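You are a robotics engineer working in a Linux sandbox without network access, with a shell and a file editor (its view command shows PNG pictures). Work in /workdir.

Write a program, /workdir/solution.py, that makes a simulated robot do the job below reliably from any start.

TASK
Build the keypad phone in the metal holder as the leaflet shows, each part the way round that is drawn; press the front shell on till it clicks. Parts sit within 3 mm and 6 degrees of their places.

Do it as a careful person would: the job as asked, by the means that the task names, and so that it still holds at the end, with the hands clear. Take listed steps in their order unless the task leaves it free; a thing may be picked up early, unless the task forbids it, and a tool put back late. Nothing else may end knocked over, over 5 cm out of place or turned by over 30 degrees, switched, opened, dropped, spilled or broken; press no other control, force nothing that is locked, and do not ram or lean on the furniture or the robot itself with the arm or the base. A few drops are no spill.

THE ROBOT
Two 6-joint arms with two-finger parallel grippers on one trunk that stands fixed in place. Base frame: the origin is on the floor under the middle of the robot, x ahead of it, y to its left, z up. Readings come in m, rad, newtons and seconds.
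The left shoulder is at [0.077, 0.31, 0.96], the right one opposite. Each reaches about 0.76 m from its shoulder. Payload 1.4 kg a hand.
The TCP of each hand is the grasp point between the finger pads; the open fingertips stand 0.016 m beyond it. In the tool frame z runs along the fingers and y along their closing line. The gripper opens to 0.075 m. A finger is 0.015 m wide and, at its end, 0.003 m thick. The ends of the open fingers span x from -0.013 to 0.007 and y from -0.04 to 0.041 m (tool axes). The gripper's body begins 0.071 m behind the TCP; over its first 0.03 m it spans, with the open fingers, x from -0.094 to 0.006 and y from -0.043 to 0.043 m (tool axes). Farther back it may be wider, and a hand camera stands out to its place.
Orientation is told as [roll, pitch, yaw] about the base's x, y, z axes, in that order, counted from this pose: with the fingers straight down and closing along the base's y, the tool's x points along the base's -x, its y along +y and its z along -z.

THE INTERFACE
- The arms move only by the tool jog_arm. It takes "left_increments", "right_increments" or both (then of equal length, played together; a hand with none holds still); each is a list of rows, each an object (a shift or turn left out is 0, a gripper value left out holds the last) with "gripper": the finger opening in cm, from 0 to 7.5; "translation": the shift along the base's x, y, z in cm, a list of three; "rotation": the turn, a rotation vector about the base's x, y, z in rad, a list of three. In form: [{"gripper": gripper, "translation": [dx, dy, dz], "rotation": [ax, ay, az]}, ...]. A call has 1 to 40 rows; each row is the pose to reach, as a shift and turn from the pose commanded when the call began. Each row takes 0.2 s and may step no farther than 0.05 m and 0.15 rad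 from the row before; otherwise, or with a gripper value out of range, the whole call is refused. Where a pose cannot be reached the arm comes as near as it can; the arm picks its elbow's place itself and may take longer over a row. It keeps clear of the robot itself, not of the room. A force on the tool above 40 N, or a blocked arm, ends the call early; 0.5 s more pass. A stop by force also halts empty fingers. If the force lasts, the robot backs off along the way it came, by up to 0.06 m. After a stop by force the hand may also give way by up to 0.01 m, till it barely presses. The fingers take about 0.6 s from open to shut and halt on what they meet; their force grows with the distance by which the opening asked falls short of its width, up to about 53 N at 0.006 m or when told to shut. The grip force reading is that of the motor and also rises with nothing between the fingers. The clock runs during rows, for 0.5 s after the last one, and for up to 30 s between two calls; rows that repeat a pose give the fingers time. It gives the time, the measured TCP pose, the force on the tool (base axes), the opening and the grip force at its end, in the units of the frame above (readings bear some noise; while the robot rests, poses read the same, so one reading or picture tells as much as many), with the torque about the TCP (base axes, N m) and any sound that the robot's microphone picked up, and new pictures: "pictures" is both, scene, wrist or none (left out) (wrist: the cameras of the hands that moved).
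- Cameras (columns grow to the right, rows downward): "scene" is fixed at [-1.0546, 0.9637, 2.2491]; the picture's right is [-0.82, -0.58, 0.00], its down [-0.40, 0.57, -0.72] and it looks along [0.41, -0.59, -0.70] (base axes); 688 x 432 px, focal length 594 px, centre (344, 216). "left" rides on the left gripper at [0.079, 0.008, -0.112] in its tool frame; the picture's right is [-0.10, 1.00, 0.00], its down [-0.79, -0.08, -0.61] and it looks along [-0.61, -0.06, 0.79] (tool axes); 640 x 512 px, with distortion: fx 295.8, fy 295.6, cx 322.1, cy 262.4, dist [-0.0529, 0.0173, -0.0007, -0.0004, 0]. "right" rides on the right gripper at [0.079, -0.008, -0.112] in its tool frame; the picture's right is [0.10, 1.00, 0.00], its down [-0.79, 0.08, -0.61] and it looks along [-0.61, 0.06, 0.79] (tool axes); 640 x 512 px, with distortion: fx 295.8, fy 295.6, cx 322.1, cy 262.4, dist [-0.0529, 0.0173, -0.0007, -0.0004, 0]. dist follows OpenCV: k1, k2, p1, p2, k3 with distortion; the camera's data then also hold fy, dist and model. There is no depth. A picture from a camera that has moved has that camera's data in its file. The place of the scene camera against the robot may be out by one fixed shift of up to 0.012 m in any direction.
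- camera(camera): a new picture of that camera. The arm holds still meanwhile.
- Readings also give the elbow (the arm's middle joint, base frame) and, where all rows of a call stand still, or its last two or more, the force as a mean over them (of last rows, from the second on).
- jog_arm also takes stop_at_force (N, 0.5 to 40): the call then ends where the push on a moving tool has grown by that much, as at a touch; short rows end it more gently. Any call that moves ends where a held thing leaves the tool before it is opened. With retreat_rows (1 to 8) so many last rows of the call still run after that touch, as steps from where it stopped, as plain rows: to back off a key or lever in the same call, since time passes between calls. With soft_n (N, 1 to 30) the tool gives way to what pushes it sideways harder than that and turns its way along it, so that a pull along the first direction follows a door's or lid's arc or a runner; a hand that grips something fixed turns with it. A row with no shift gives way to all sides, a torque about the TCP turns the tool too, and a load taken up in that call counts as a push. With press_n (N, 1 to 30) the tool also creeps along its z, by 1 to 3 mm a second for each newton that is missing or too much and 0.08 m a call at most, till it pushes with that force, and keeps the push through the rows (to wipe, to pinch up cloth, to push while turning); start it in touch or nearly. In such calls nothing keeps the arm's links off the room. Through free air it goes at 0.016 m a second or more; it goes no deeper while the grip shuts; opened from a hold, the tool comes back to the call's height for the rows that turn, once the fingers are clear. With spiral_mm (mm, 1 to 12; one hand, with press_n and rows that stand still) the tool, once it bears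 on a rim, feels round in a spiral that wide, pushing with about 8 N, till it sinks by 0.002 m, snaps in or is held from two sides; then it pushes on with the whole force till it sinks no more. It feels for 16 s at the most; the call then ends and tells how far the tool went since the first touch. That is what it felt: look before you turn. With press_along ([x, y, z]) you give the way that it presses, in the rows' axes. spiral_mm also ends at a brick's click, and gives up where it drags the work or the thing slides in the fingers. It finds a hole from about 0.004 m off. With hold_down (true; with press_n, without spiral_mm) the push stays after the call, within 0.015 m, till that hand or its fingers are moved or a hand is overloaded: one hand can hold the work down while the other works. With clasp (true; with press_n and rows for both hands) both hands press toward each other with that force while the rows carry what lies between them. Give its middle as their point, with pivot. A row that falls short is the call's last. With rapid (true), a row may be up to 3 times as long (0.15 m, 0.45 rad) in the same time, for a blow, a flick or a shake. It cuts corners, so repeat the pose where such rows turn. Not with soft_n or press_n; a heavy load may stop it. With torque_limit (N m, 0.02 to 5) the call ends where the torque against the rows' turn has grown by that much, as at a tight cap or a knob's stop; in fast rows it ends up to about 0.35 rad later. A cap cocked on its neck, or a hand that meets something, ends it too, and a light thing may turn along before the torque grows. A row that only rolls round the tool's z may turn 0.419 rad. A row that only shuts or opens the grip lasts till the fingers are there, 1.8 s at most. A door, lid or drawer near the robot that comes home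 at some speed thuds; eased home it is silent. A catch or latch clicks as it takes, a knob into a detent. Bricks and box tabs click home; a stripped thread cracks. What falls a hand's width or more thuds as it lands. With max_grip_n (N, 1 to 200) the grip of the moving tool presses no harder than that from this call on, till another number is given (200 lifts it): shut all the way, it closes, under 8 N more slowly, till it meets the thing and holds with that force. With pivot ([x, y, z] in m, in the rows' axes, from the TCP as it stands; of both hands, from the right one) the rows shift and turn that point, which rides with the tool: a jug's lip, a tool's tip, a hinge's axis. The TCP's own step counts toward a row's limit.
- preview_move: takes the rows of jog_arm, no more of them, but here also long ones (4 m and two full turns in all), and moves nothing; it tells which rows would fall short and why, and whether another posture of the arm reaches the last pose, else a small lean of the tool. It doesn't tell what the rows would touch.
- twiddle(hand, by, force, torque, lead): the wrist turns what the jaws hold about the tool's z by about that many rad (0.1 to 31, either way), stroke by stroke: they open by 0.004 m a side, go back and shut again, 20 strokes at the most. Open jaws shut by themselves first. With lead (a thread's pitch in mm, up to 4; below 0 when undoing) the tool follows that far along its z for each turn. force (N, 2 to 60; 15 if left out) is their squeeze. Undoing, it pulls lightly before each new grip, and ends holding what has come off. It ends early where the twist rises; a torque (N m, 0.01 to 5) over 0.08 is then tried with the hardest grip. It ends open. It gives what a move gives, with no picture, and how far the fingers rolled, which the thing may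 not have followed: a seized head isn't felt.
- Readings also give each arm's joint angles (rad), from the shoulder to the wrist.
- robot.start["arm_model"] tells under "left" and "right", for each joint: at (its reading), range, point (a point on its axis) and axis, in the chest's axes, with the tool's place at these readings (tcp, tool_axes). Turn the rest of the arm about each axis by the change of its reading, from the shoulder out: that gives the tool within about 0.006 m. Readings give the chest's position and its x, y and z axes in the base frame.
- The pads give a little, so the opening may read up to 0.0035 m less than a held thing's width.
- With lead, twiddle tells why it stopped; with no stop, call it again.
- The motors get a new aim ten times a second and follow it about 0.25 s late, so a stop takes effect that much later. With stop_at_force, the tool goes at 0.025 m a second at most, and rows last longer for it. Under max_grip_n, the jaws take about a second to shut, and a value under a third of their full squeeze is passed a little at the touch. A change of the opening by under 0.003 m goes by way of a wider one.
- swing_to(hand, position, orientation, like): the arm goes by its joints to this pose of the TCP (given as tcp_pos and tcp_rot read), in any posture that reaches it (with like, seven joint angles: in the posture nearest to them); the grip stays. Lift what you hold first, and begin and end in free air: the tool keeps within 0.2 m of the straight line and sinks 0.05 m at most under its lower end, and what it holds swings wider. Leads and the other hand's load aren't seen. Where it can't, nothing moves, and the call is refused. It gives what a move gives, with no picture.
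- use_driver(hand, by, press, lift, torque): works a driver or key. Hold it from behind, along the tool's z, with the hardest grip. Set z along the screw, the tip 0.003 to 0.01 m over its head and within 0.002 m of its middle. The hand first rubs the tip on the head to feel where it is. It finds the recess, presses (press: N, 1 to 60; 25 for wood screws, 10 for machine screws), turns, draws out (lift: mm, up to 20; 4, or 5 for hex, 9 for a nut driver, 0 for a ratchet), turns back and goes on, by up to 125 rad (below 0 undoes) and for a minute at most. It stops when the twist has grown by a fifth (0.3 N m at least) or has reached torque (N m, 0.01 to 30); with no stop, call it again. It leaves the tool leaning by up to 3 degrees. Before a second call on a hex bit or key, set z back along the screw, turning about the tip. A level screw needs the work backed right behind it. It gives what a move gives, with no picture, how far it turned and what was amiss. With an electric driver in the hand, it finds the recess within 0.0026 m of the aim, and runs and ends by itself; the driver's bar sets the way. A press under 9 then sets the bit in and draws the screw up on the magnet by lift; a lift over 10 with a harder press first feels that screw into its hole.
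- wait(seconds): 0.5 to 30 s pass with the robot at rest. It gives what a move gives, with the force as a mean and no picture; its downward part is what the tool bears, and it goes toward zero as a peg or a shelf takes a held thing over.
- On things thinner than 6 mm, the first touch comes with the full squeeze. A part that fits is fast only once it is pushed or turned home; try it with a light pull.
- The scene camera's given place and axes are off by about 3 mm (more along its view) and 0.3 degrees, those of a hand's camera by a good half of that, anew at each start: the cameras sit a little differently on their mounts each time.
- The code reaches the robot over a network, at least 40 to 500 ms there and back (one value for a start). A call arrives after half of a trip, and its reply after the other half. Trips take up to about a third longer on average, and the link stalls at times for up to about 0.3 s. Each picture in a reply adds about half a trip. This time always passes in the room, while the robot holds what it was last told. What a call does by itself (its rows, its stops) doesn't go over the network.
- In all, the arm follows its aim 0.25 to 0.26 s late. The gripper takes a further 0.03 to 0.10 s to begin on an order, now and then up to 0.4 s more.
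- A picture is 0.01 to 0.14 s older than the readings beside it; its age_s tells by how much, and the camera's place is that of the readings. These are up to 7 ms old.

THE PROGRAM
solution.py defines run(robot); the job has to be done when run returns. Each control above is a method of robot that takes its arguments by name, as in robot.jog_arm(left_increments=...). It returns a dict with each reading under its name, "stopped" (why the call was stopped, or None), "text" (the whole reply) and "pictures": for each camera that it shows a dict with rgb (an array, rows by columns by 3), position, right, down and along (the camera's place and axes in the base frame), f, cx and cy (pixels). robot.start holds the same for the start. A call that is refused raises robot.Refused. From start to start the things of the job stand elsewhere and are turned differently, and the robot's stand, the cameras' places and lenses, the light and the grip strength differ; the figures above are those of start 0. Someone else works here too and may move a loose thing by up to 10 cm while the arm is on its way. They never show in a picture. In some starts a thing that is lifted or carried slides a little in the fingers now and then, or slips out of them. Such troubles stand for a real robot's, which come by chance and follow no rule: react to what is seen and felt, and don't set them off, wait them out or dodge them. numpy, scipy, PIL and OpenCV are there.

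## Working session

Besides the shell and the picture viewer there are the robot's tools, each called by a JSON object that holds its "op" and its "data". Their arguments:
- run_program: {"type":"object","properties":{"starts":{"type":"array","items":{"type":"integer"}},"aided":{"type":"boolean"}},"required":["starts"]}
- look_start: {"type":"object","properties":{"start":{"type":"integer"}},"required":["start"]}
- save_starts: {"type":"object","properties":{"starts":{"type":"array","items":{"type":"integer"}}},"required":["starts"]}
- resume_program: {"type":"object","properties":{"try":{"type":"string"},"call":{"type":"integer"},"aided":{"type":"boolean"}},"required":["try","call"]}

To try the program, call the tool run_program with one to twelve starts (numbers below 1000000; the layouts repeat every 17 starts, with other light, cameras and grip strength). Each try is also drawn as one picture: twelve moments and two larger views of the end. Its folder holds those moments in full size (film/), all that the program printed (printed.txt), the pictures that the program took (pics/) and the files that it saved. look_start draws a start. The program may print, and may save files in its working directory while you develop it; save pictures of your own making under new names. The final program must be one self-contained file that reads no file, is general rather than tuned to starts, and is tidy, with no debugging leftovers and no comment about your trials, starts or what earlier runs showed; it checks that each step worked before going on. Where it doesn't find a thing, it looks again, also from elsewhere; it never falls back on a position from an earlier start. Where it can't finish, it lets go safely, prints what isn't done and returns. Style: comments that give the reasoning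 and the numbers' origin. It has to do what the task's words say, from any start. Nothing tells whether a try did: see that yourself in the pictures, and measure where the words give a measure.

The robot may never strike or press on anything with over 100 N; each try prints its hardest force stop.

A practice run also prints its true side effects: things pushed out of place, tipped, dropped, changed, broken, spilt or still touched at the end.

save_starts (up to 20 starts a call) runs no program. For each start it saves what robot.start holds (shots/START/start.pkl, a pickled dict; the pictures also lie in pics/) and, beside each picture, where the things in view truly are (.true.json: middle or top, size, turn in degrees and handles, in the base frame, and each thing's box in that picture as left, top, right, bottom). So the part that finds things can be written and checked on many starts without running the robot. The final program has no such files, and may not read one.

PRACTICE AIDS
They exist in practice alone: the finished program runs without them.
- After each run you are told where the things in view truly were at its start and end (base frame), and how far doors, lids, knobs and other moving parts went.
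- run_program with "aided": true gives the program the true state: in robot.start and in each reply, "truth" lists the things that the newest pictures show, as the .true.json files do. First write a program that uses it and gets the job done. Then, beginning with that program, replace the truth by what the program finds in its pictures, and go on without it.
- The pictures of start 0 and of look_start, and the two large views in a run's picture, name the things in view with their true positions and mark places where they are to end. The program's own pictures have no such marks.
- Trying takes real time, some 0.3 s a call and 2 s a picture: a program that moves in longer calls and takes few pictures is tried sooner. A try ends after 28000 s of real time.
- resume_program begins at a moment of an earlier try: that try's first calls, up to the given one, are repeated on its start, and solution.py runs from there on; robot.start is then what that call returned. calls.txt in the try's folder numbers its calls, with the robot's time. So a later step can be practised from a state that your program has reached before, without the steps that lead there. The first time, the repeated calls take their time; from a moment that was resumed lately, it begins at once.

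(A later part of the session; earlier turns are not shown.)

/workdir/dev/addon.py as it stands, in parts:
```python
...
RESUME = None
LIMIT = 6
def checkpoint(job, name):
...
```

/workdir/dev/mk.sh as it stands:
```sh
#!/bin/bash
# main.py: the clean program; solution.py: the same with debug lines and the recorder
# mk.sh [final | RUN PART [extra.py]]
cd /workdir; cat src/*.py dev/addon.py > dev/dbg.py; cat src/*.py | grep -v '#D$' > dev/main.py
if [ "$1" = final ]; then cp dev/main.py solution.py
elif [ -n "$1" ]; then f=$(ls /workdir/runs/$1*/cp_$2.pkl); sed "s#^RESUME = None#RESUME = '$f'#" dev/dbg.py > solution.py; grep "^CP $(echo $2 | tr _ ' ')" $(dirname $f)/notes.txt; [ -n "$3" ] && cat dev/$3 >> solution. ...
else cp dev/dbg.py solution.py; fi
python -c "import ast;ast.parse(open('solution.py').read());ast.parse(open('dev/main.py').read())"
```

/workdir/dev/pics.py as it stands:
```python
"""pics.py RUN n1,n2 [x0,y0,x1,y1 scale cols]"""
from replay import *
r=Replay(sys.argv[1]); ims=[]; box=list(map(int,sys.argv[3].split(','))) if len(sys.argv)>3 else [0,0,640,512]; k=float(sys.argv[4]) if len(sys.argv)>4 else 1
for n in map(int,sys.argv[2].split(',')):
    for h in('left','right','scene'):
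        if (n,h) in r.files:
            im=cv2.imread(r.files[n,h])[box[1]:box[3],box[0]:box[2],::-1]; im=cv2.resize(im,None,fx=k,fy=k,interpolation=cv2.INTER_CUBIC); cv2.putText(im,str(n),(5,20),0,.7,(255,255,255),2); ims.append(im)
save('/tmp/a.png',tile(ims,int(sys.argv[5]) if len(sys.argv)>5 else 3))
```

```bash
cd /workdir; for f in runs/0*/notes.txt; do awk -v f=$f '/^CP /{cp=$2" "$3} /\] shut/{s=$1" "$2} /\] (go|at|lifted|TOUCH|sunk|rubbed)/{l=$1" "$2" "$4} /left the tool|slipped out/{print f, cp, "| shut", s, "| last", l, "|", substr($0,14,40)}' $f; done; echo; cat runs/0[23]*/notes.txt | grep "\] shut" | wc -l; grep -B8 -A12 "left the tool" runs/037_start90/notes.txt | cut -d'|' -f1 | cut -c1-150
```

```text
runs/013_start26/notes.txt rear shell | shut [115 391s | last [125 427s go |  stopped in row 5 (right hand): the held
runs/021_start16/notes.txt rear shell | shut [63 219s | last [61 216s go |  stopped in row 10 (right hand): the hel
runs/021_start16/notes.txt rear shell | shut [80 256s | last [78 253s go |  stopped in row 10 (right hand): the hel
runs/027_start76/notes.txt rear shell | shut [44 150s | last [42 147s go |  stopped in row 5 (right hand): the held
runs/027_start78/notes.txt battery call | shut [48 173s | last [49 175s lifted |  stopped in row 21 (left hand): the held
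runs/029_start91/notes.txt battery call | shut [46 144s | last [47 145s lifted |  stopped in row 23 (left hand): the held
runs/036_start20/notes.txt  | shut  | last [35 106s go | w 5 (right hand): the held thing left th
runs/037_start90/notes.txt keypad call | shut [315 867s | last [320 885s at |  stopped in row 4 (right hand): the held
runs/037_start97/notes.txt battery call | shut [50 165s | last [51 166s lifted |  stopped in row 15 (left hand): the held
runs/037_start97/notes.txt battery call | shut [106 281s | last [108 291s at |  stopped in row 7 (left hand): the held 
runs/038_start33/notes.txt rear shell | shut [27 87s | last [25 84s go |  stopped in row 11 (right hand): the hel

381
[317 875s r] go [0.64 0.61 0.28] 
[317 875s r] at [-0.56  0.6  19.72] 0.93 [0.15 0.31 0.36] [0.2, -0.1, 0.2] 
[318 878s r] go [-0.18 -0.91  0.25] 
[318 878s r] at [ 1.02 -0.22  7.75] 1.05 [0.14 0.3  0.33] [0.8, -0.7, 1.3] 
[319 882s r] go [-0.92  0.19 -0.06] 
[319 882s r] at [-0.24 -0.97  3.45] 1.07 [0.12 0.27 0.3 ] [1.1, 0.6, 0.8] 
[320 885s r] go [-0.43 -1.09 -0.98] 
[320 885s r] at [ 1.13 -0.41  2.54] 1.22 [0.13 0.27 0.29] [1.1, -0.3, 0.8] 
Trying again: stopped in row 4 (right hand): the held thing left the tool; the commanded pose is now the measured one.
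[322 893s r] go [-0.58  0.65 -3.8 ] 
[327 897s r] PLAN keypad right lean 15 tip 1.1 width 36.0 gaps (4.5, 4.5) to main board 0 yaw 2 cost 0.5 
[328 902s r] go [0.44 0.28 1.61] 
Trying again: the keypad is not where it was.
[331 907s r] go [-0.73 -0.52 -0.91] 
[334 912s r] go [0.01 0.63 1.15] 
[337 917s r] go [ 0.05  0.02 -1.19] 
[339 922s r] go [-0.13  0.46  0.06] 
[341 927s r] go [ 1.23 -0.17  1.41] 
[341 927s r] found keypad [424.96 -21.5  761.44] -89.7 0.4 {'outline': np.float64(0.6777777777777778), 'keys': np.float64(0.9761904761904762), 'green 
[343 932s r] go [-1.2  -0.08 -2.26] 
[343 932s r] SEAT keypad [ 2.12 -2.07  1.28] 2.97 [1.28 1.32 1.28 1.24] 
```

```bash
cd /workdir && sed -i 's/^LIMIT = 6/LIMIT = 12/' dev/addon.py && bash dev/mk.sh
```

```text
(no output)
```

{"op": "run_program", "data": {"starts": [100,102,103,110,111,112]}}

```text
start 100: the program ran to its end; ended at 1001 s after 363 calls; force stops 0; side effects: none; picture: runs/039_start100/film.png
truly, at the start (base frame, m): rear shell middle [0.323, 0.138, 0.758], turned 109.0 degrees; small battery middle [0.313, 0.219, 0.755], turned 96.0 degrees; loudspeaker middle [0.393, 0.227, 0.755], turned 6.0 degrees; rear camera middle [0.447, 0.233, 0.755], turned -84.0 degrees; vibration motor middle [0.502, 0.238, 0.755], turned -84.0 degrees; torch module middle [0.471, 0.15, 0.755], turned 6.0 degrees; main board middle [0.334, -0.084, 0.754], turned -90.0 degrees; display module middle [0.313, -0.179, 0.754], turned 90.0 degrees; earpiece middle [0.388, -0.179, 0.754], turned -90.0 degrees; keypad middle [0.468, -0.18, 0.756], turned -90.0 degrees; front shell middle [0.476, -0.074, 0.75], turned 70.0 degrees; parts rest middle [0.413, -0.135, 0.746], turned -90.0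 degrees; mended phone middle [0.355, -0.31, 0.748], turned -86.0 degrees; parts rest middle [0.407, 0.183, 0.746], turned -84.0 degrees; boxed charger middle [0.495, -0.31, 0.749], turned -95.0 degrees; brown mailer left inner wall middle [0.355, -0.431, 0.741], turned to -0.0 degrees (shut 90.0, open 0.0)
truly, at the end (base frame, m): rear shell middle [0.405, 0.03, 0.756], turned -90.0 degrees; main board middle [0.405, 0.03, 0.761], turned -90.0 degrees; display module middle [0.425, 0.03, 0.762], turned -90.0 degrees; keypad middle [0.376, 0.03, 0.764], turned -90.0 degrees; front shell middle [0.405, 0.03, 0.761], turned -90.0 degrees; brown mailer left inner wall middle [0.355, -0.431, 0.741], turned to -0.0 degrees (shut 90.0, open 0.0); brown mailer left front ear middle [0.276, -0.505, 0.741], turned to -0.0 degrees (shut 90.0, open 0.0); brown mailer left wall top middle [0.355, -0.463, 0.741], turned to -0.0 degrees (shut 90.0, open 0.0); brown mailer left outer wall middle [0.355, -0.495, 0.741], turned to -0.0 degrees (shut 90.0, open 0.0); mended phone middle [0.355, -0.31, 0.748], turned -86.0 degrees; brown mailer left back ear middle [0.434, -0.505, 0.741], turned to 0.0 degrees (shut 90.0, open 0.0); brown mailer front wall middle [0.275, -0.615, 0.741], turned to 0.0 degrees (shut 90.0, open 0.0); brown mailer middle [0.355, -0.615, 0.741], turned -90.0 degrees; boxed charger middle [0.495, -0.31, 0.749], turned -95.0 degrees; brown mailer back wall middle [0.436, -0.615, 0.741], turned to -0.0 degrees (shut 90.0, open 0.0); brown mailer left lid wing middle [0.515, -0.514, 0.741], turned to 0.0 degrees (shut 90.0, open 0.0)
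truly, parts that move: brown mailer left inner wall turns from 90 (shut) to 0 (open) degrees: -0 at the start, -0 to -0 on the way, -0 at the end; brown mailer left front ear turns from 90 (shut) to 0 (open) degrees: -0 at the start, -0 to -0 on the way, -0 at the end; brown mailer left wall top turns from 90 (shut) to 0 (open) degrees: -0 at the start, -0 to -0 on the way, -0 at the end; brown mailer left outer wall turns from 90 (shut) to 0 (open) degrees: -0 at the start, -0 to -0 on the way, -0 at the end; brown mailer left back ear turns from 90 (shut) to 0 (open) degrees: 0 at the start, 0 to 0 on the way, 0 at the end; brown mailer front wall turns from 90 (shut) to 0 (open) degrees: 0 at the start, 0 to 0 on the way, 0 at the end; brown mailer back wall turns from 90 (shut) to 0 (open) degrees: -0 at the start, -0 to -0 on the way, -0 at the end; brown mailer left lid wing turns from 90 (shut) to 0 (open) degrees: 0 at the start, 0 to 0 on the way, 0 at the end
Trying again: the battery is not down in its seat.
Trying again: the display has slid in the fingers.
The phone is built, and its front shell has clicked on.
real seconds 1193

start 102: the program ran to its end; ended at 1326 s after 442 calls; force stops 0; side effects: none; picture: runs/039_start102/film.png
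truly, at the start (base frame, m): rear shell middle [0.523, 0.0, 0.758], turned 158.0 degrees; small battery middle [0.386, 0.19, 0.755], turned 89.0 degrees; loudspeaker middle [0.466, 0.189, 0.755], turned -1.0 degrees; rear camera middle [0.521, 0.188, 0.755], turned -91.0 degrees; torch module middle [0.535, 0.102, 0.755], turned -1.0 degrees; main board middle [0.483, -0.125, 0.754], turned -92.0 degrees; display module middle [0.459, -0.219, 0.754], turned 88.0 degrees; earpiece middle [0.534, -0.222, 0.754], turned -92.0 degrees; keypad middle [0.614, -0.225, 0.756], turned -92.0 degrees; front shell middle [0.638, -0.134, 0.75], turned -92.0 degrees; brown mailer left front ear middle [0.376, -0.555, 0.741], turned to -0.0 degrees (shut 90.0, open 0.0); brown mailer left wall top middle [0.455, -0.513, 0.741], turned to -0.0 degrees (shut 90.0, open 0.0); brown mailer left outer wall middle [0.455, -0.545, 0.741], turned to -0.0 degrees (shut 90.0, open 0.0); brown mailer left inner wall middle [0.455, -0.481, 0.741], turned to -0.0 degrees (shut 90.0, open 0.0); brown mailer front wall middle [0.375, -0.665, 0.741], turned to 0.0 degrees (shut 90.0, open 0.0); brown mailer middle [0.455, -0.665, 0.741], turned -90.0 degrees
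truly, at the end (base frame, m): rear shell middle [0.505, -0.02, 0.756], turned -90.0 degrees; small battery middle [0.481, -0.02, 0.755], turned -90.0 degrees; main board middle [0.505, -0.019, 0.761], turned -90.0 degrees; display module middle [0.525, -0.019, 0.762], turned -90.0 degrees; earpiece middle [0.555, -0.02, 0.762], turned -90.0 degrees; keypad middle [0.476, -0.019, 0.764], turned -90.0 degrees; front shell middle [0.638, -0.134, 0.75], turned -92.0 degrees; brown mailer left front ear middle [0.376, -0.555, 0.741], turned to -0.0 degrees (shut 90.0, open 0.0); mended phone middle [0.455, -0.36, 0.748], turned -86.0 degrees; brown mailer left inner wall middle [0.455, -0.481, 0.741], turned to -0.0 degrees (shut 90.0, open 0.0); brown mailer left outer wall middle [0.455, -0.545, 0.741], turned to -0.0 degrees (shut 90.0, open 0.0); brown mailer front wall middle [0.375, -0.665, 0.741], turned to 0.0 degrees (shut 90.0, open 0.0); brown mailer middle [0.455, -0.665, 0.741], turned -90.0 degrees; boxed charger middle [0.595, -0.36, 0.749], turned -95.0 degrees; brown mailer back wall middle [0.536, -0.665, 0.741], turned to -0.0 degrees (shut 90.0, open 0.0); parts rest middle [0.476, 0.143, 0.746], turned -91.0 degrees
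truly, parts that move: brown mailer left front ear turns from 90 (shut) to 0 (open) degrees: -0 at the start, -0 to -0 on the way, -0 at the end; brown mailer left wall top turns from 90 (shut) to 0 (open) degrees: -0 at the start, -0 to -0 on the way, -0 at the end; brown mailer left outer wall turns from 90 (shut) to 0 (open) degrees: -0 at the start, -0 to -0 on the way, -0 at the end; brown mailer left inner wall turns from 90 (shut) to 0 (open) degrees: -0 at the start, -0 to -0 on the way, -0 at the end; brown mailer front wall turns from 90 (shut) to 0 (open) degrees: 0 at the start, 0 to 0 on the way, 0 at the end; brown mailer back wall turns from 90 (shut) to 0 (open) degrees: -0 at the start, -0 to -0 on the way, -0 at the end; brown mailer left back ear turns from 90 (shut) to 0 (open) degrees: 0 at the start, 0 to 0 on the way, 0 at the end; brown mailer left lid wing turns from 90 (shut) to 0 (open) degrees: 0 at the start, 0 to 0 on the way, 0 at the end
Trying again: the earpiece sits too deep in the fingers.
Trying again: the fingers do not get down around the keypad.
Giving up: the front shell is nowhere to be seen. Not done: fitting the front shell, pressing the front shell on.
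real seconds 1464

start 103: the program ran to its end; ended at 1139 s after 403 calls; force stops 0; side effects: none; picture: runs/039_start103/film.png
truly, at the start (base frame, m): rear shell middle [0.515, 0.049, 0.76], turned 103.0 degrees; small battery middle [0.421, 0.293, 0.755], turned 90.0 degrees; loudspeaker middle [0.501, 0.293, 0.755], turned 0.0 degrees; vibration motor middle [0.611, 0.292, 0.755], turned -90.0 degrees; torch module middle [0.571, 0.207, 0.755], turned 0.0 degrees; main board middle [0.421, -0.042, 0.754], turned -94.0 degrees; display module middle [0.394, -0.136, 0.754], turned 86.0 degrees; earpiece middle [0.469, -0.141, 0.754], turned -94.0 degrees; keypad middle [0.549, -0.147, 0.756], turned -94.0 degrees; front shell middle [0.575, -0.056, 0.75], turned -94.0 degrees; brown mailer left front ear middle [0.376, -0.455, 0.741], turned to -0.0 degrees (shut 90.0, open 0.0); brown mailer front wall middle [0.375, -0.565, 0.741], turned to 0.0 degrees (shut 90.0, open 0.0); brown mailer left outer wall middle [0.455, -0.445, 0.741], turned to -0.0 degrees (shut 90.0, open 0.0); brown mailer left wall top middle [0.455, -0.413, 0.741], turned to -0.0 degrees (shut 90.0, open 0.0); brown mailer left inner wall middle [0.455, -0.381, 0.741], turned to -0.0 degrees (shut 90.0, open 0.0); brown mailer middle [0.455, -0.565, 0.741], turned -90.0 degrees
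truly, at the end (base frame, m): rear shell middle [0.505, 0.08, 0.756], turned -90.0 degrees; small battery middle [0.482, 0.079, 0.755], turned -90.0 degrees; main board middle [0.506, 0.079, 0.761], turned -90.0 degrees; display module middle [0.391, -0.152, 0.753], turned -140.0 degrees; earpiece middle [0.556, 0.079, 0.762], turned -90.0 degrees; keypad middle [0.549, -0.147, 0.756], turned -94.0 degrees; front shell middle [0.575, -0.056, 0.75], turned -94.0 degrees; brown mailer left front ear middle [0.376, -0.455, 0.741], turned to -0.0 degrees (shut 90.0, open 0.0); brown mailer front wall middle [0.375, -0.565, 0.741], turned to 0.0 degrees (shut 90.0, open 0.0); brown mailer left wall top middle [0.455, -0.413, 0.741], turned to -0.0 degrees (shut 90.0, open 0.0); brown mailer left outer wall middle [0.455, -0.445, 0.741], turned to -0.0 degrees (shut 90.0, open 0.0); brown mailer left inner wall middle [0.455, -0.381, 0.741], turned to -0.0 degrees (shut 90.0, open 0.0); brown mailer middle [0.455, -0.565, 0.741], turned -90.0 degrees; mended phone middle [0.455, -0.26, 0.748], turned -86.0 degrees; brown mailer left back ear middle [0.534, -0.455, 0.741], turned to 0.0 degrees (shut 90.0, open 0.0); brown mailer right front ear middle [0.376, -0.675, 0.741], turned to -0.0 degrees (shut 90.0, open 0.0)
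truly, parts that move: brown mailer left front ear turns from 90 (shut) to 0 (open) degrees: -0 at the start, -0 to -0 on the way, -0 at the end; brown mailer front wall turns from 90 (shut) to 0 (open) degrees: 0 at the start, 0 to 0 on the way, 0 at the end; brown mailer left outer wall turns from 90 (shut) to 0 (open) degrees: -0 at the start, -0 to -0 on the way, -0 at the end; brown mailer left wall top turns from 90 (shut) to 0 (open) degrees: -0 at the start, -0 to -0 on the way, -0 at the end; brown mailer left inner wall turns from 90 (shut) to 0 (open) degrees: -0 at the start, -0 to -0 on the way, -0 at the end; brown mailer left back ear turns from 90 (shut) to 0 (open) degrees: 0 at the start, 0 to 0 on the way, 0 at the end; brown mailer right front ear turns from 90 (shut) to 0 (open) degrees: -0 at the start, -0 to -0 on the way, -0 at the end; brown mailer left lid wing turns from 90 (shut) to 0 (open) degrees: 0 at the start, 0 to 0 on the way, 0 at the end
Trying again: the rear camera is not down in its seat.
Trying again: the left arm cannot reach.
Trying again: the earpiece sits too deep in the fingers.
Trying again: the display is not where it was.
Trying again: the left arm cannot reach.
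Trying again: no grip on the display takes it to its seat.
Trying again: no grip on the display takes it to its seat.
Trying again: no grip on the display takes it to its seat.
Trying again: no grip on the display takes it to its seat.
Trying again: no grip on the display takes it to its seat.
Trying again: no grip on the display takes it to its seat.
Trying again: no grip on the display takes it to its seat.
Trying again: no grip on the display takes it to its seat.
Trying again: no grip on the display takes it to its seat.
Giving up: too many setbacks. Not done: fitting the display, fitting the keypad, fitting the front shell, pressing the front shell on.
real seconds 1343

start 110: the program ran to its end; ended at 1176 s after 436 calls; force stops 0; side effects: none; picture: runs/039_start110/film.png
truly, at the start (base frame, m): rear shell middle [0.439, -0.028, 0.757], turned 82.0 degrees; small battery middle [0.365, 0.14, 0.755], turned 90.0 degrees; loudspeaker middle [0.445, 0.14, 0.755], turned 0.0 degrees; rear camera middle [0.5, 0.14, 0.755], turned -90.0 degrees; vibration motor middle [0.555, 0.14, 0.755], turned -90.0 degrees; torch module middle [0.515, 0.055, 0.755], turned 0.0 degrees; main board middle [0.408, -0.218, 0.754], turned -93.0 degrees; display module middle [0.383, -0.311, 0.754], turned 87.0 degrees; earpiece middle [0.458, -0.315, 0.754], turned -93.0 degrees; keypad middle [0.538, -0.32, 0.756], turned -93.0 degrees; front shell middle [0.563, -0.229, 0.75], turned -93.0 degrees; parts rest middle [0.485, -0.272, 0.746], turned -93.0 degrees; mended phone middle [0.405, -0.41, 0.748], turned -86.0 degrees; parts rest middle [0.455, 0.095, 0.746], turned -90.0 degrees; boxed charger middle [0.545, -0.41, 0.749], turned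 -95.0 degrees; brown mailer left inner wall middle [0.405, -0.531, 0.741], turned to -0.0 degrees (shut 90.0, open 0.0)
truly, at the end (base frame, m): rear shell middle [0.455, -0.07, 0.756], turned -90.0 degrees; small battery middle [0.431, -0.07, 0.755], turned -90.0 degrees; loudspeaker middle [0.47, -0.07, 0.755], turned 90.0 degrees; rear camera middle [0.488, -0.06, 0.755], turned -90.0 degrees; vibration motor middle [0.488, -0.079, 0.755], turned -90.0 degrees; torch module middle [0.504, -0.07, 0.755], turned -90.0 degrees; main board middle [0.455, -0.069, 0.761], turned -90.0 degrees; display module middle [0.476, -0.069, 0.762], turned -90.0 degrees; earpiece middle [0.505, -0.069, 0.762], turned -90.0 degrees; keypad middle [0.426, -0.069, 0.764], turned -90.0 degrees; front shell middle [0.455, -0.07, 0.761], turned -90.0 degrees; mended phone middle [0.405, -0.41, 0.748], turned -86.0 degrees; brown mailer left inner wall middle [0.405, -0.531, 0.741], turned to -0.0 degrees (shut 90.0, open 0.0); brown mailer left front ear middle [0.326, -0.605, 0.741], turned to -0.0 degrees (shut 90.0, open 0.0); brown mailer left wall top middle [0.405, -0.563, 0.741], turned to -0.0 degrees (shut 90.0, open 0.0); brown mailer left outer wall middle [0.405, -0.595, 0.741], turned to -0.0 degrees (shut 90.0, open 0.0)
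truly, parts that move: brown mailer left inner wall turns from 90 (shut) to 0 (open) degrees: -0 at the start, -0 to -0 on the way, -0 at the end; brown mailer left wall top turns from 90 (shut) to 0 (open) degrees: -0 at the start, -0 to -0 on the way, -0 at the end; brown mailer left outer wall turns from 90 (shut) to 0 (open) degrees: -0 at the start, -0 to -0 on the way, -0 at the end; brown mailer left back ear turns from 90 (shut) to 0 (open) degrees: 0 at the start, 0 to 0 on the way, 0 at the end; brown mailer front wall turns from 90 (shut) to 0 (open) degrees: 0 at the start, 0 to 0 on the way, 0 at the end; brown mailer left front ear turns from 90 (shut) to 0 (open) degrees: -0 at the start, -0 to -0 on the way, -0 at the end
Trying again: the main board is not down in its seat.
Trying again: stopped in row 8 (right hand): the held thing left the tool; the commanded pose is now the measured one.
Trying again: the main board is not where it was.
Trying again: no grip on the display takes it to its seat.
Trying again: stopped in row 13 (right hand): the held thing left the tool; the commanded pose is now the measured one.
Trying again: the display is not where it was.
The phone is built, and its front shell has clicked on.
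real seconds 1305

start 111: the program ran to its end; ended at 1113 s after 406 calls; force stops 0; side effects: none; picture: runs/039_start111/film.png
truly, at the start (base frame, m): rear shell middle [0.462, -0.035, 0.759], turned -91.0 degrees; small battery middle [0.436, 0.175, 0.755], turned 92.0 degrees; loudspeaker middle [0.516, 0.178, 0.755], turned 2.0 degrees; rear camera middle [0.571, 0.179, 0.755], turned -88.0 degrees; vibration motor middle [0.626, 0.181, 0.755], turned -88.0 degrees; torch module middle [0.589, 0.095, 0.755], turned 2.0 degrees; main board middle [0.406, -0.147, 0.754], turned -89.0 degrees; display module middle [0.387, -0.242, 0.754], turned 91.0 degrees; earpiece middle [0.462, -0.241, 0.754], turned -89.0 degrees; keypad middle [0.542, -0.239, 0.756], turned -89.0 degrees; front shell middle [0.561, -0.147, 0.75], turned -89.0 degrees; parts rest middle [0.487, -0.195, 0.746], turned -89.0 degrees; mended phone middle [0.455, -0.36, 0.748], turned -86.0 degrees; boxed charger middle [0.595, -0.36, 0.749], turned -95.0 degrees; brown mailer left inner wall middle [0.455, -0.481, 0.741], turned to -0.0 degrees (shut 90.0, open 0.0); brown mailer left wall top middle [0.455, -0.513, 0.741], turned to -0.0 degrees (shut 90.0, open 0.0)
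truly, at the end (base frame, m): rear shell middle [0.505, -0.02, 0.756], turned -90.0 degrees; small battery middle [0.482, -0.02, 0.755], turned -90.0 degrees; loudspeaker middle [0.52, -0.02, 0.755], turned 90.0 degrees; rear camera middle [0.538, -0.01, 0.755], turned -90.0 degrees; vibration motor middle [0.538, -0.03, 0.755], turned -102.0 degrees; torch module middle [0.553, -0.02, 0.755], turned -89.0 degrees; main board middle [0.506, -0.019, 0.761], turned -90.0 degrees; display module middle [0.526, -0.019, 0.762], turned -90.0 degrees; keypad middle [0.477, -0.019, 0.764], turned -90.0 degrees; front shell middle [0.505, -0.02, 0.761], turned -90.0 degrees; brown mailer left front ear middle [0.376, -0.555, 0.741], turned to -0.0 degrees (shut 90.0, open 0.0); brown mailer left inner wall middle [0.455, -0.481, 0.741], turned to -0.0 degrees (shut 90.0, open 0.0); mended phone middle [0.455, -0.36, 0.748], turned -86.0 degrees; brown mailer left wall top middle [0.455, -0.513, 0.741], turned to -0.0 degrees (shut 90.0, open 0.0); brown mailer left outer wall middle [0.455, -0.545, 0.741], turned to -0.0 degrees (shut 90.0, open 0.0); brown mailer front wall middle [0.375, -0.665, 0.741], turned to 0.0 degrees (shut 90.0, open 0.0)
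truly, parts that move: brown mailer left inner wall turns from 90 (shut) to 0 (open) degrees: -0 at the start, -0 to -0 on the way, -0 at the end; brown mailer left wall top turns from 90 (shut) to 0 (open) degrees: -0 at the start, -0 to -0 on the way, -0 at the end; brown mailer left front ear turns from 90 (shut) to 0 (open) degrees: -0 at the start, -0 to -0 on the way, -0 at the end; brown mailer left outer wall turns from 90 (shut) to 0 (open) degrees: -0 at the start, -0 to -0 on the way, -0 at the end; brown mailer front wall turns from 90 (shut) to 0 (open) degrees: 0 at the start, 0 to 0 on the way, 0 at the end; brown mailer left back ear turns from 90 (shut) to 0 (open) degrees: 0 at the start, 0 to 0 on the way, 0 at the end; brown mailer left lid wing turns from 90 (shut) to 0 (open) degrees: 0 at the start, 0 to 0 on the way, 0 at the end
RECAL 57
RECAL 58
RECAL 64
Trying again: the motor sits too deep in the fingers.
Trying again: stopped in row 8 (right hand): the held thing left the tool; the commanded pose is now the measured one.
Trying again: the display is not where it was.
The phone is built, and its front shell has clicked on.
real seconds 1304

start 112: the program ran to its end; ended at 792 s after 281 calls; force stops 0; side effects: none; picture: runs/039_start112/film.png
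truly, at the start (base frame, m): rear shell middle [0.375, 0.131, 0.758], turned 166.0 degrees; small battery middle [0.315, 0.34, 0.755], turned 90.0 degrees; loudspeaker middle [0.395, 0.34, 0.755], turned 0.0 degrees; rear camera middle [0.45, 0.34, 0.755], turned -90.0 degrees; vibration motor middle [0.505, 0.34, 0.755], turned -90.0 degrees; torch module middle [0.465, 0.255, 0.755], turned 0.0 degrees; main board middle [0.372, -0.01, 0.754], turned -85.0 degrees; display module middle [0.359, -0.106, 0.754], turned 95.0 degrees; earpiece middle [0.434, -0.1, 0.754], turned -85.0 degrees; keypad middle [0.514, -0.094, 0.756], turned -85.0 degrees; front shell middle [0.526, 0.0, 0.75], turned -85.0 degrees; brown mailer left front ear middle [0.276, -0.405, 0.741], turned to -0.0 degrees (shut 90.0, open 0.0); parts rest middle [0.405, 0.295, 0.746], turned -90.0 degrees; brown mailer left outer wall middle [0.355, -0.395, 0.741], turned to -0.0 degrees (shut 90.0, open 0.0); brown mailer left wall top middle [0.355, -0.362, 0.741], turned to -0.0 degrees (shut 90.0, open 0.0); brown mailer left inner wall middle [0.355, -0.331, 0.741], turned to -0.0 degrees (shut 90.0, open 0.0)
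truly, at the end (base frame, m): display module middle [0.425, 0.129, 0.762], turned -90.0 degrees; keypad middle [0.376, 0.129, 0.764], turned -90.0 degrees; front shell middle [0.405, 0.13, 0.761], turned -90.0 degrees; brown mailer left front ear middle [0.276, -0.405, 0.741], turned to -0.0 degrees (shut 90.0, open 0.0); brown mailer left outer wall middle [0.355, -0.395, 0.741], turned to -0.0 degrees (shut 90.0, open 0.0); brown mailer front wall middle [0.275, -0.515, 0.741], turned to 0.0 degrees (shut 90.0, open 0.0); brown mailer left wall top middle [0.355, -0.362, 0.741], turned to -0.0 degrees (shut 90.0, open 0.0); brown mailer middle [0.355, -0.515, 0.741], turned -90.0 degrees; brown mailer left inner wall middle [0.355, -0.331, 0.741], turned to -0.0 degrees (shut 90.0, open 0.0); brown mailer left back ear middle [0.434, -0.405, 0.741], turned to 0.0 degrees (shut 90.0, open 0.0); brown mailer back wall middle [0.436, -0.515, 0.741], turned to -0.0 degrees (shut 90.0, open 0.0); parts rest middle [0.405, 0.295, 0.746], turned -90.0 degrees; brown mailer right front ear middle [0.276, -0.625, 0.741], turned to -0.0 degrees (shut 90.0, open 0.0); brown mailer right outer wall middle [0.355, -0.635, 0.741], turned to -0.0 degrees (shut 90.0, open 0.0); mended phone middle [0.355, -0.21, 0.748], turned -86.0 degrees; brown mailer left lid wing middle [0.515, -0.414, 0.741], turned to 0.0 degrees (shut 90.0, open 0.0)
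truly, parts that move: brown mailer left front ear turns from 90 (shut) to 0 (open) degrees: -0 at the start, -0 to -0 on the way, -0 at the end; brown mailer left outer wall turns from 90 (shut) to 0 (open) degrees: -0 at the start, -0 to -0 on the way, -0 at the end; brown mailer left wall top turns from 90 (shut) to 0 (open) degrees: -0 at the start, -0 to -0 on the way, -0 at the end; brown mailer left inner wall turns from 90 (shut) to 0 (open) degrees: -0 at the start, -0 to -0 on the way, -0 at the end; brown mailer front wall turns from 90 (shut) to 0 (open) degrees: 0 at the start, 0 to 0 on the way, 0 at the end; brown mailer left back ear turns from 90 (shut) to 0 (open) degrees: 0 at the start, 0 to 0 on the way, 0 at the end; brown mailer back wall turns from 90 (shut) to 0 (open) degrees: -0 at the start, -0 to -0 on the way, -0 at the end; brown mailer right front ear turns from 90 (shut) to 0 (open) degrees: -0 at the start, -0 to -0 on the way, -0 at the end
The phone is built, and its front shell has clicked on.
real seconds 921
```

```bash
cd /workdir; grep "found\|MAT" runs/039_start102/notes.txt | cut -d'{' -f1 | cut -c1-110; sed -n '/^CP front/,$p' runs/039_start102/notes.txt | cut -c1-200; echo; grep "SEAT\|PLAN\|Trying\|^CP\|found" runs/039_start103/notes.txt | cut -d'|' -f1 | cut -d'{' -f1 | cut -c1-140
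```

```text
[3 11s l] found holder [500.66 -33.57 750.  ] -93.0 0.0 
[3 11s l] found rear shell [518.88 -13.71 753.51] 155.7 2.9 
[3 11s l] found left mat [479.42 131.3  740.  ] 86.1 0.0 
[3 11s l] found display [ 445.84 -232.61  750.8 ] 84.6 0.3 
[3 11s l] found loudspeaker [472.67 177.14 751.76] -3.2 1.0 
[3 11s l] found motor [581.92 169.26 752.08] 51.4 0.3 
[3 11s l] found rear camera [527.84 173.64 751.92] -2.8 1.3 
[6 23s l] found main board [ 477.16 -136.54  752.29] -93.1 0.1 
[6 23s l] found right mat [ 603.15 -196.28  740.  ] 86.1 0.0 
[6 23s l] found torch [532.43  89.93 752.03] -2.5 0.6 
[8 31s l] found battery [385.22 180.49 752.32] 88.1 0.9 
[15 54s r] found keypad [ 607.97 -232.89  753.73] -92.5 0.5 
[15 54s r] found earpiece [ 529.92 -230.16  751.96] 88.1 1.7 
[19 67s r] MAT [ -0.12 -45.45] | holder:0.98/2 rear s:0.96/2 main b:0.96/1 left m:1.00/0 right :0.90/1 keypad:
CP front shell call 374
[376 1075s r] go [1.82 1.   5.85] | holder:0.92/1 rear s:0.89/1 main b:0.93/1 left m:1.00/0 right :0.88/1 keypad:1.00/1 displa:0.78/1 earpie:0.94/2
[378 1081s r] go [-0.53  0.21 -0.17] | holder:0.93/0 rear s:0.78/0 right :0.88/1 displa:0.83/0 earpie:0.70/1
[380 1087s r] go [ 1.34 -0.21 -1.92] | holder:0.93/0 rear s:0.95/2 main b:0.96/1 left m:1.00/0 right :0.88/1 keypad:0.80/3 displa:0.76/0
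[382 1092s r] go [-0.13 -0.83 -0.63] | holder:0.99/1 rear s:0.97/1 main b:0.89/2 left m:1.00/0 right :0.92/1 keypad:0.78/1 displa:0.64/0
[384 1099s r] go [ 0.99 -0.23  3.2 ] | holder:1.00/0 rear s:1.00/1
[387 1113s l] go [-0.26  0.65 -0.79] | holder:0.97/0 rear s:0.92/2 main b:0.92/4 left m:0.80/1 right :1.00/0 keypad:0.81/4 displa:0.80/0 earpie:0.66/1
[390 1128s r] go [ 1.15 -0.68  0.93] | holder:0.93/1 rear s:0.89/3 main b:0.83/1 left m:1.00/0 right :0.89/1 keypad:0.68/0 displa:0.76/0 earpie:0.79/2
[392 1134s r] go [-1.73 -0.07  0.37] | holder:0.99/3 rear s:1.00/1 main b:1.00/1 left m:1.00/1 right :0.92/1 keypad:0.83/1 displa:0.67/0
[394 1140s r] go [1.57 1.5  0.1 ] | 
[397 1154s l] go [0.55 1.67 0.84] | holder:0.97/0 rear s:1.00/1 main b:0.86/3 left m:0.93/0 right :1.00/0 keypad:0.79/3 displa:0.80/0 earpie:0.67/0
[400 1168s r] go [ 1.35 -1.03 -0.13] | holder:0.87/0 rear s:0.87/1 main b:1.00/1 right :0.90/0 displa:0.69/0
[403 1181s l] go [-0.1   0.78 -0.97] | holder:0.97/1 rear s:0.94/1 main b:0.97/4 left m:0.70/1 right :1.00/0 keypad:0.76/3 displa:0.80/0 earpie:0.81/1
[406 1195s r] go [ 0.36 -0.39 -0.1 ] | holder:0.91/3 rear s:0.91/1 main b:1.00/1 right :0.89/1 keypad:0.63/0 displa:0.64/1
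[409 1208s l] go [ 0.08  1.41 -3.58] | holder:0.96/1 rear s:1.00/1 main b:0.97/2 left m:0.82/1 right :0.82/0 keypad:0.79/1 displa:0.85/0 earpie:0.62/0
[412 1223s r] go [ 1.88 -0.67  0.06] | holder:0.91/0 rear s:1.00/1 left m:1.00/0 right :0.99/1 keypad:0.79/1 displa:0.71/1
[414 1229s r] go [-0.96  0.63 -2.24] | holder:0.77/0 rear s:0.76/1 main b:0.77/2 left m:1.00/0 right :1.00/1
[417 1241s l] go [0.24 1.2  2.4 ] | holder:0.97/1 rear s:0.99/1 main b:0.93/4 left m:0.86/1 keypad:0.78/7 displa:0.78/0 earpie:0.59/11
[419 1247s l] go [-0.63  0.31 -1.81] | holder:0.94/1 rear s:0.93/2 main b:1.00/1 left m:0.82/0 right :0.68/0 displa:0.66/0 earpie:0.65/1
[421 1253s l] go [-0.88  0.18 -1.34] | holder:0.96/1 rear s:0.92/2 main b:0.87/1 left m:0.91/1 right :1.00/0 keypad:0.84/2 displa:0.67/0
[424 1266s r] go [1.49 0.22 0.78] | holder:0.96/0 rear s:0.68/2 right :1.00/0
[426 1272s r] go [-1.32 -0.   -1.43] | holder:0.85/0 left m:1.00/0
[429 1284s l] go [0.62 0.57 0.71] | holder:0.99/1 rear s:0.97/1 left m:0.96/1 keypad:0.71/6
[431 1290s l] go [1.   0.27 1.15] | holder:0.97/0 rear s:1.00/0 left m:0.88/0 right :1.00/0
[433 1296s l] go [-0.85 -0.68 -1.04] | left m:1.00/0
[435 1303s l] go [0.79 0.69 0.26] | left m:1.00/0
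[437 1310s l] go [-1.27  0.13 -0.53] | holder:0.92/0 left m:1.00/0
[439 1315s l] go [ 1.77 -0.66  1.16] | holder:0.90/1 left m:1.00/1
[441 1320s l] go [ 0.14 -0.81  1.15] | left m:1.00/1
Giving up: the front shell is nowhere to be seen. Not done: fitting the front shell, pressing the front shell on.

[3 10s l] found main board [414.71 -42.61 752.37] -96.3 1.0 
[3 10s l] found display [ 385.22 -134.95  752.57] 83.8 0.3 
[3 10s l] found earpiece [ 458.86 -142.14  752.15] 84.4 0.4 
[5 21s l] found holder [505.7   76.64 750.  ] -91.5 0.0 
[5 21s l] found torch [575.83 202.06 752.38] -2.9 1.1 
[7 32s l] found rear shell [514.36  46.17 753.7 ] 103.0 0.7 
[7 32s l] found keypad [ 549.29 -154.5   750.03] -93.6 1.9 
[7 32s l] found motor [610.78 289.39 751.77] 51.4 0.9 
[7 32s l] found rear camera [555.88 289.89 751.8 ] -1.3 0.7 
[9 42s l] found left mat [511.7  245.54 740.  ] 89.4 0.0 
[9 42s l] found battery [421.99 291.27 752.56] 89.3 0.6 
[11 49s l] found loudspeaker [501.74 290.53 751.89] -0.2 0.7 
[15 64s r] found front shell [573.29 -58.9  744.42] -94.5 0.3 
[21 74s r] found right mat [ 550.26 -164.7   740.  ] -4.5 0.0 
[23 78s r] found keypad [ 546.73 -149.48  752.21] -94.5 0.3 
CP rear shell call 25
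[30 95s r] PLAN rear shell left lean 20 tip 0.6 width 52.0 gaps (4.5, 4.5) to holder 78 yaw 13 cost 1.5 
[52 147s l] PLAN rear shell right lean 25 tip 6 width 50 gaps (4.5, 4.5) to holder 0 yaw 78 cost 6.0 
[77 231s r] SEAT rear shell [-0.41  0.11  0.09] 0.51 [-0.01  0.2   0.19 -0.01] 
CP battery call 77
[80 240s r] PLAN battery left lean 10 tip 2.9 width 52.0 gaps (4.5, 4.5) to rear shell 0 yaw 90 cost 1.9 
[99 296s l] SEAT battery [0.28 0.43 0.76] 0.66 [1.31 0.6  0.22 0.92] 
CP torch call 99
[105 296s l] PLAN torch left lean 0 tip 2.9 width 16.2 gaps (4.5, 4.5) to battery 45 yaw 88 cost 2.3 
[121 339s l] PLAN torch left lean 20 tip 2.9 width 16.2 gaps (4.5, 1.6) to rear shell 0 yaw 44 cost 4.2 
[139 390s l] SEAT torch [-0.09 -0.03  0.57] 0.16 [0.51 0.61 0.62 0.53] 
CP loudspeaker call 139
[142 390s l] PLAN loudspeaker left lean 20 tip 2.9 width 24.0 gaps (4.5, 4.5) to rear shell 0 yaw 89 cost 2.0 
[168 476s l] SEAT loudspeaker [-0.29 -0.17 -0.  ] 0.48 [-0.21 -0.43  0.2   0.42] 
CP motor call 168
[171 476s l] PLAN motor left lean 25 tip 2.9 width 12.0 gaps (4.5, 4.5) to rear shell 0 yaw 0 cost 3.0 
[197 548s l] SEAT motor [ 0.03 -0.09  0.14] 0.12 [0.12 0.27 0.17 0.02] 
CP rear camera call 197
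[200 548s l] PLAN rear camera left lean 20 tip 2.9 width 12.0 gaps (4.5, 1.6) to rear shell 90 yaw -1 cost 2.3 
[230 644s l] SEAT rear camera [ 1.12 -0.2   1.09] 1.22 [1.84 1.78 0.33 0.39] 
Trying again: the rear camera is not down in its seat.
[233 644s l] PLAN rear camera left lean 20 tip 3.6 width 12.0 gaps (1.6, 1.6) to rear shell 90 yaw -1 cost 3.7 
[251 697s l] SEAT rear camera [-0.15 -0.19  0.52] 0.34 [0.69 0.51 0.34 0.53] 
CP main board call 251
[253 697s l] PLAN main board left lean 10 tip -3 width 40.7 gaps (4.5, 4.5) to rear shell 0 yaw -4 cost 0.4 
[275 762s l] SEAT main board [ 0.08 -0.26  0.25] 0.29 [ 0.7   0.07 -0.21  0.42] 
CP earpiece call 275
[278 762s l] PLAN earpiece left lean 30 tip 2.3 width 14.0 gaps (4.5, 2.5) to main board 180 yaw -6 cost 10.2 
Trying again: the left arm cannot reach.
[287 790s l] PLAN earpiece left lean 35 tip 2.3 width 14.0 gaps (4.5, 2.5) to main board 180 yaw -5 cost 15.3 
Trying again: the earpiece sits too deep in the fingers.
[313 854s l] PLAN earpiece left lean 20 tip 2.3 width 14.0 gaps (4.5, 2.5) to main board 180 yaw 0 cost 2.9 
[337 915s l] SEAT earpiece [-0.23 -0.26  0.58] 0.36 [0.84 0.32 0.32 0.85] 
CP display call 337
[342 925s l] PLAN display right lean 10 tip 1.1 width 34.7 gaps (4.5, 4.5) to right mat -135 yaw -4 cost 1.2 
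[360 977s r] PLAN display left lean 25 tip 1.1 width 34.7 gaps (4.5, 4.5) to main board 0 yaw -49 cost 2.6 
[361 987s l] found display [ 389.3  -152.09  753.98] -140.9 15.9 
Trying again: the display is not where it was.
[368 1001s l] PLAN display right lean 20 tip 1.9 width 34.7 gaps (4.5, 4.5) to right mat -135 yaw -51 cost 1.9 
[384 1042s r] PLAN display left lean 25 tip 1.1 width 34.7 gaps (4.5, 4.5) to main board 0 yaw -50 cost 3.3 
Trying again: the left arm cannot reach.
Trying again: no grip on the display takes it to its seat.
[388 1067s r] found display [ 389.96 -155.15  751.37] -140.8 14.7 
Trying again: no grip on the display takes it to its seat.
[390 1076s r] found display [ 389.77 -155.15  751.67] -140.8 14.6 
Trying again: no grip on the display takes it to its seat.
[392 1085s r] found display [ 390.1  -155.21  751.3 ] -140.8 14.9 
Trying again: no grip on the display takes it to its seat.
[394 1094s r] found display [ 389.94 -155.21  751.35] -140.8 14.9 
Trying again: no grip on the display takes it to its seat.
[396 1103s r] found display [ 390.03 -155.15  751.49] -140.8 14.8 
Trying again: no grip on the display takes it to its seat.
[398 1112s r] found display [ 389.95 -155.12  751.53] -140.8 14.6 
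Trying again: no grip on the display takes it to its seat.
[400 1120s r] found display [ 390.04 -155.12  751.27] -140.8 14.9 
Trying again: no grip on the display takes it to its seat.
[402 1128s r] found display [ 389.79 -155.19  751.7 ] -140.7 14.6 
Trying again: no grip on the display takes it to its seat.
```

```bash
cd /workdir/dev && rm -f /tmp/a.png; python pics.py 039_start102 376,378,380,382 0,0,640,400 1 2; cat t_seek.py | head -60; cat seekall.sh; grep -h "\] stand" ../runs/03[789]*/notes.txt | cut -d'|' -f1 | awk '{$1=$2=$3=$4="";print}' | tr -d '[]' | python -c "
import sys,numpy as np
a=np.loadtxt(sys.stdin); print(len(a),a.mean(0),a.std(0),np.abs(a).max(0))"
```

```text
"""t_seek.py PARTS STEP RUN.. : whole-picture search against the logged poses"""
from t_small import *
names=sys.argv[1].split(','); step=int(sys.argv[2]); C={}; ims=[]; miss=[]
BAD=dict(x.split(':') for x in 'earpiece023_start23:179 loudspeaker023_start18:322 motor015_start63:100'.split())
for run in sys.argv[3:]:
    job=Job(Replay(run)); w=job.world; K=w.kalman; cam=K.add(np.eye(4),spread(1,1,.3,.3)); last={}; L=collected(run); first={}
    for o in L:
        for n,t in o['things'].items(): first.setdefault(n,t)
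    last=dict(first)
    for k,o in enumerate(L):
        last.update({n:t for n,t in o['things'].items() if o['n']<int(BAD.get(n+run,9999))})
        if k%step or o['opening']<30 or 'holder' not in o['things']: continue
        w.picture=Picture(dict(o['data'],rgb=cv2.imread(o['file'])[:,:,::-1])); w.arm=FakeArm(o); w.arm.camera=lambda:(cam.value,K.rows(cam))
        for name in names:
            K.reset(cam,o['cam'].copy(),spread(1,1,.3,.3))
            for t in w.things:
                t.known=t.name in o['things'] and t.name!=name; t.hand=None
                if t.known: K.reset(t.estimate,o['things'][t.name][0].copy(),spread(.5,.5,.3,.3))
            part=[t for t in w.things if t.name==name][0]; s=part.shape
            if name not in last or last[name][1]: continue
            p=last[name][0]; q=inv(o['cam'])@p; vis=w.visibility(part,q); d=norm(q[:3,3])
            covered='main board' in last and last['main board'][2] and part.parent.name=='rear shell' or last.get('front shell',(0,0,0))[2]
            inview=not covered and w.picture.covers(mapped(q,s.points)).all() and len(vis(q))>.6*s.facing(inv(q)[:3,3]).sum()
            if os.environ.get('NEAR') and not (inview and d<215): continue
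            pr=[]; P0=Picture.proposals; w.picture.proposals=lambda *a:(pr.extend(P0(w.picture,*a)),pr)[1]
            got=w.seek(part); key=name,('phone' if norm((p-o['things']['holder'][0])[:2,3])<60 else 'loose')
            c=C.setdefault(key,dict(near=0,nearhit=0,far=0,farhit=0,false=0,views=0)); c['views']+=1
            right=got and norm((w.pose(part)-p)[:2,3])<4+d/50
            if inview and d<300: z='near' if d<215 else 'far'; c[z]+=1; c[z+'hit']+=bool(right)
            if got and not right:
                c['false']+=1; f=part.fit; ims.append(tile_of(w,s,f.pose,f,lambda q:f.shown,f'{run[-2:]}/{o["n"]} {name[:5]} {f.share:.2f} {f.shares.get("mark",0):.2f}'))
            if inview and d<215 and not right:
                dd=[norm(np.diff(w.picture.project(mapped(inv(o['cam']),np.array([mapped(x,np.array([0,0,s.size[2]])) for x in (u,p)]))),axis=0)) for u in pr]; j=int(np.argmin(dd)) if dd else -1
                if os.environ.get('V'): print(run,o['n'],name,len(pr),'rank',j,'px',np.round(dd[j],1) if dd else '', 'yaw',round(yaw_of(inv(p)@pr[j])/DEGREE) if dd else '','dz',round(p[2,3]-part.height,1))
                f=w.picture.fit(s,q,spread(1,1,1,1),vis); miss.append(tile_of(w,s,f.pose if f else q,f,vis,f'MISS {run[-2:]}/{o["n"]} {f.share if f else 0:.2f}'))
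for k,c in C.items(): print(k,c)
sel=lambda L,n:[L[int(i)] for i in np.unique(np.linspace(0,len(L)-1,n).round())] if L else []
if ims+miss: save('/tmp/a.png',tile(sel(ims,12)+sel(miss,12),6))
cd /workdir/dev; rm -f /tmp/a*.png; (V=1 python t_seek.py "torch,loudspeaker,motor" 3 023_start18 023_start21 023_start23 023_start24 015_start19 > /tmp/o1; cp /tmp/a.png /tmp/a1.png) & (sed 's#/tmp/a.png#/tmp/a2.png#' t_seek.py > t_seek2.py; V=1 python t_seek2.py "rear camera,earpiece" 2 023_start18 023_start21 023_start23 023_start24 015_start19 015_start63 > /tmp/o2); wait; cat /tmp/o1 /tmp/o2 | cut -c1-120; python -c "
import cv2,numpy as np,glob
I=[cv2.imread(f) for f in sorted(glob.glob('/tmp/a[12].png'))]; cv2.imwrite('/tmp/a.png',np.vstack(I))"
47 [ 0.01        0.18595745 -0.23446809] [0.20446089 0.19398025 0.26919746] [0.56 0.57 0.88]
```

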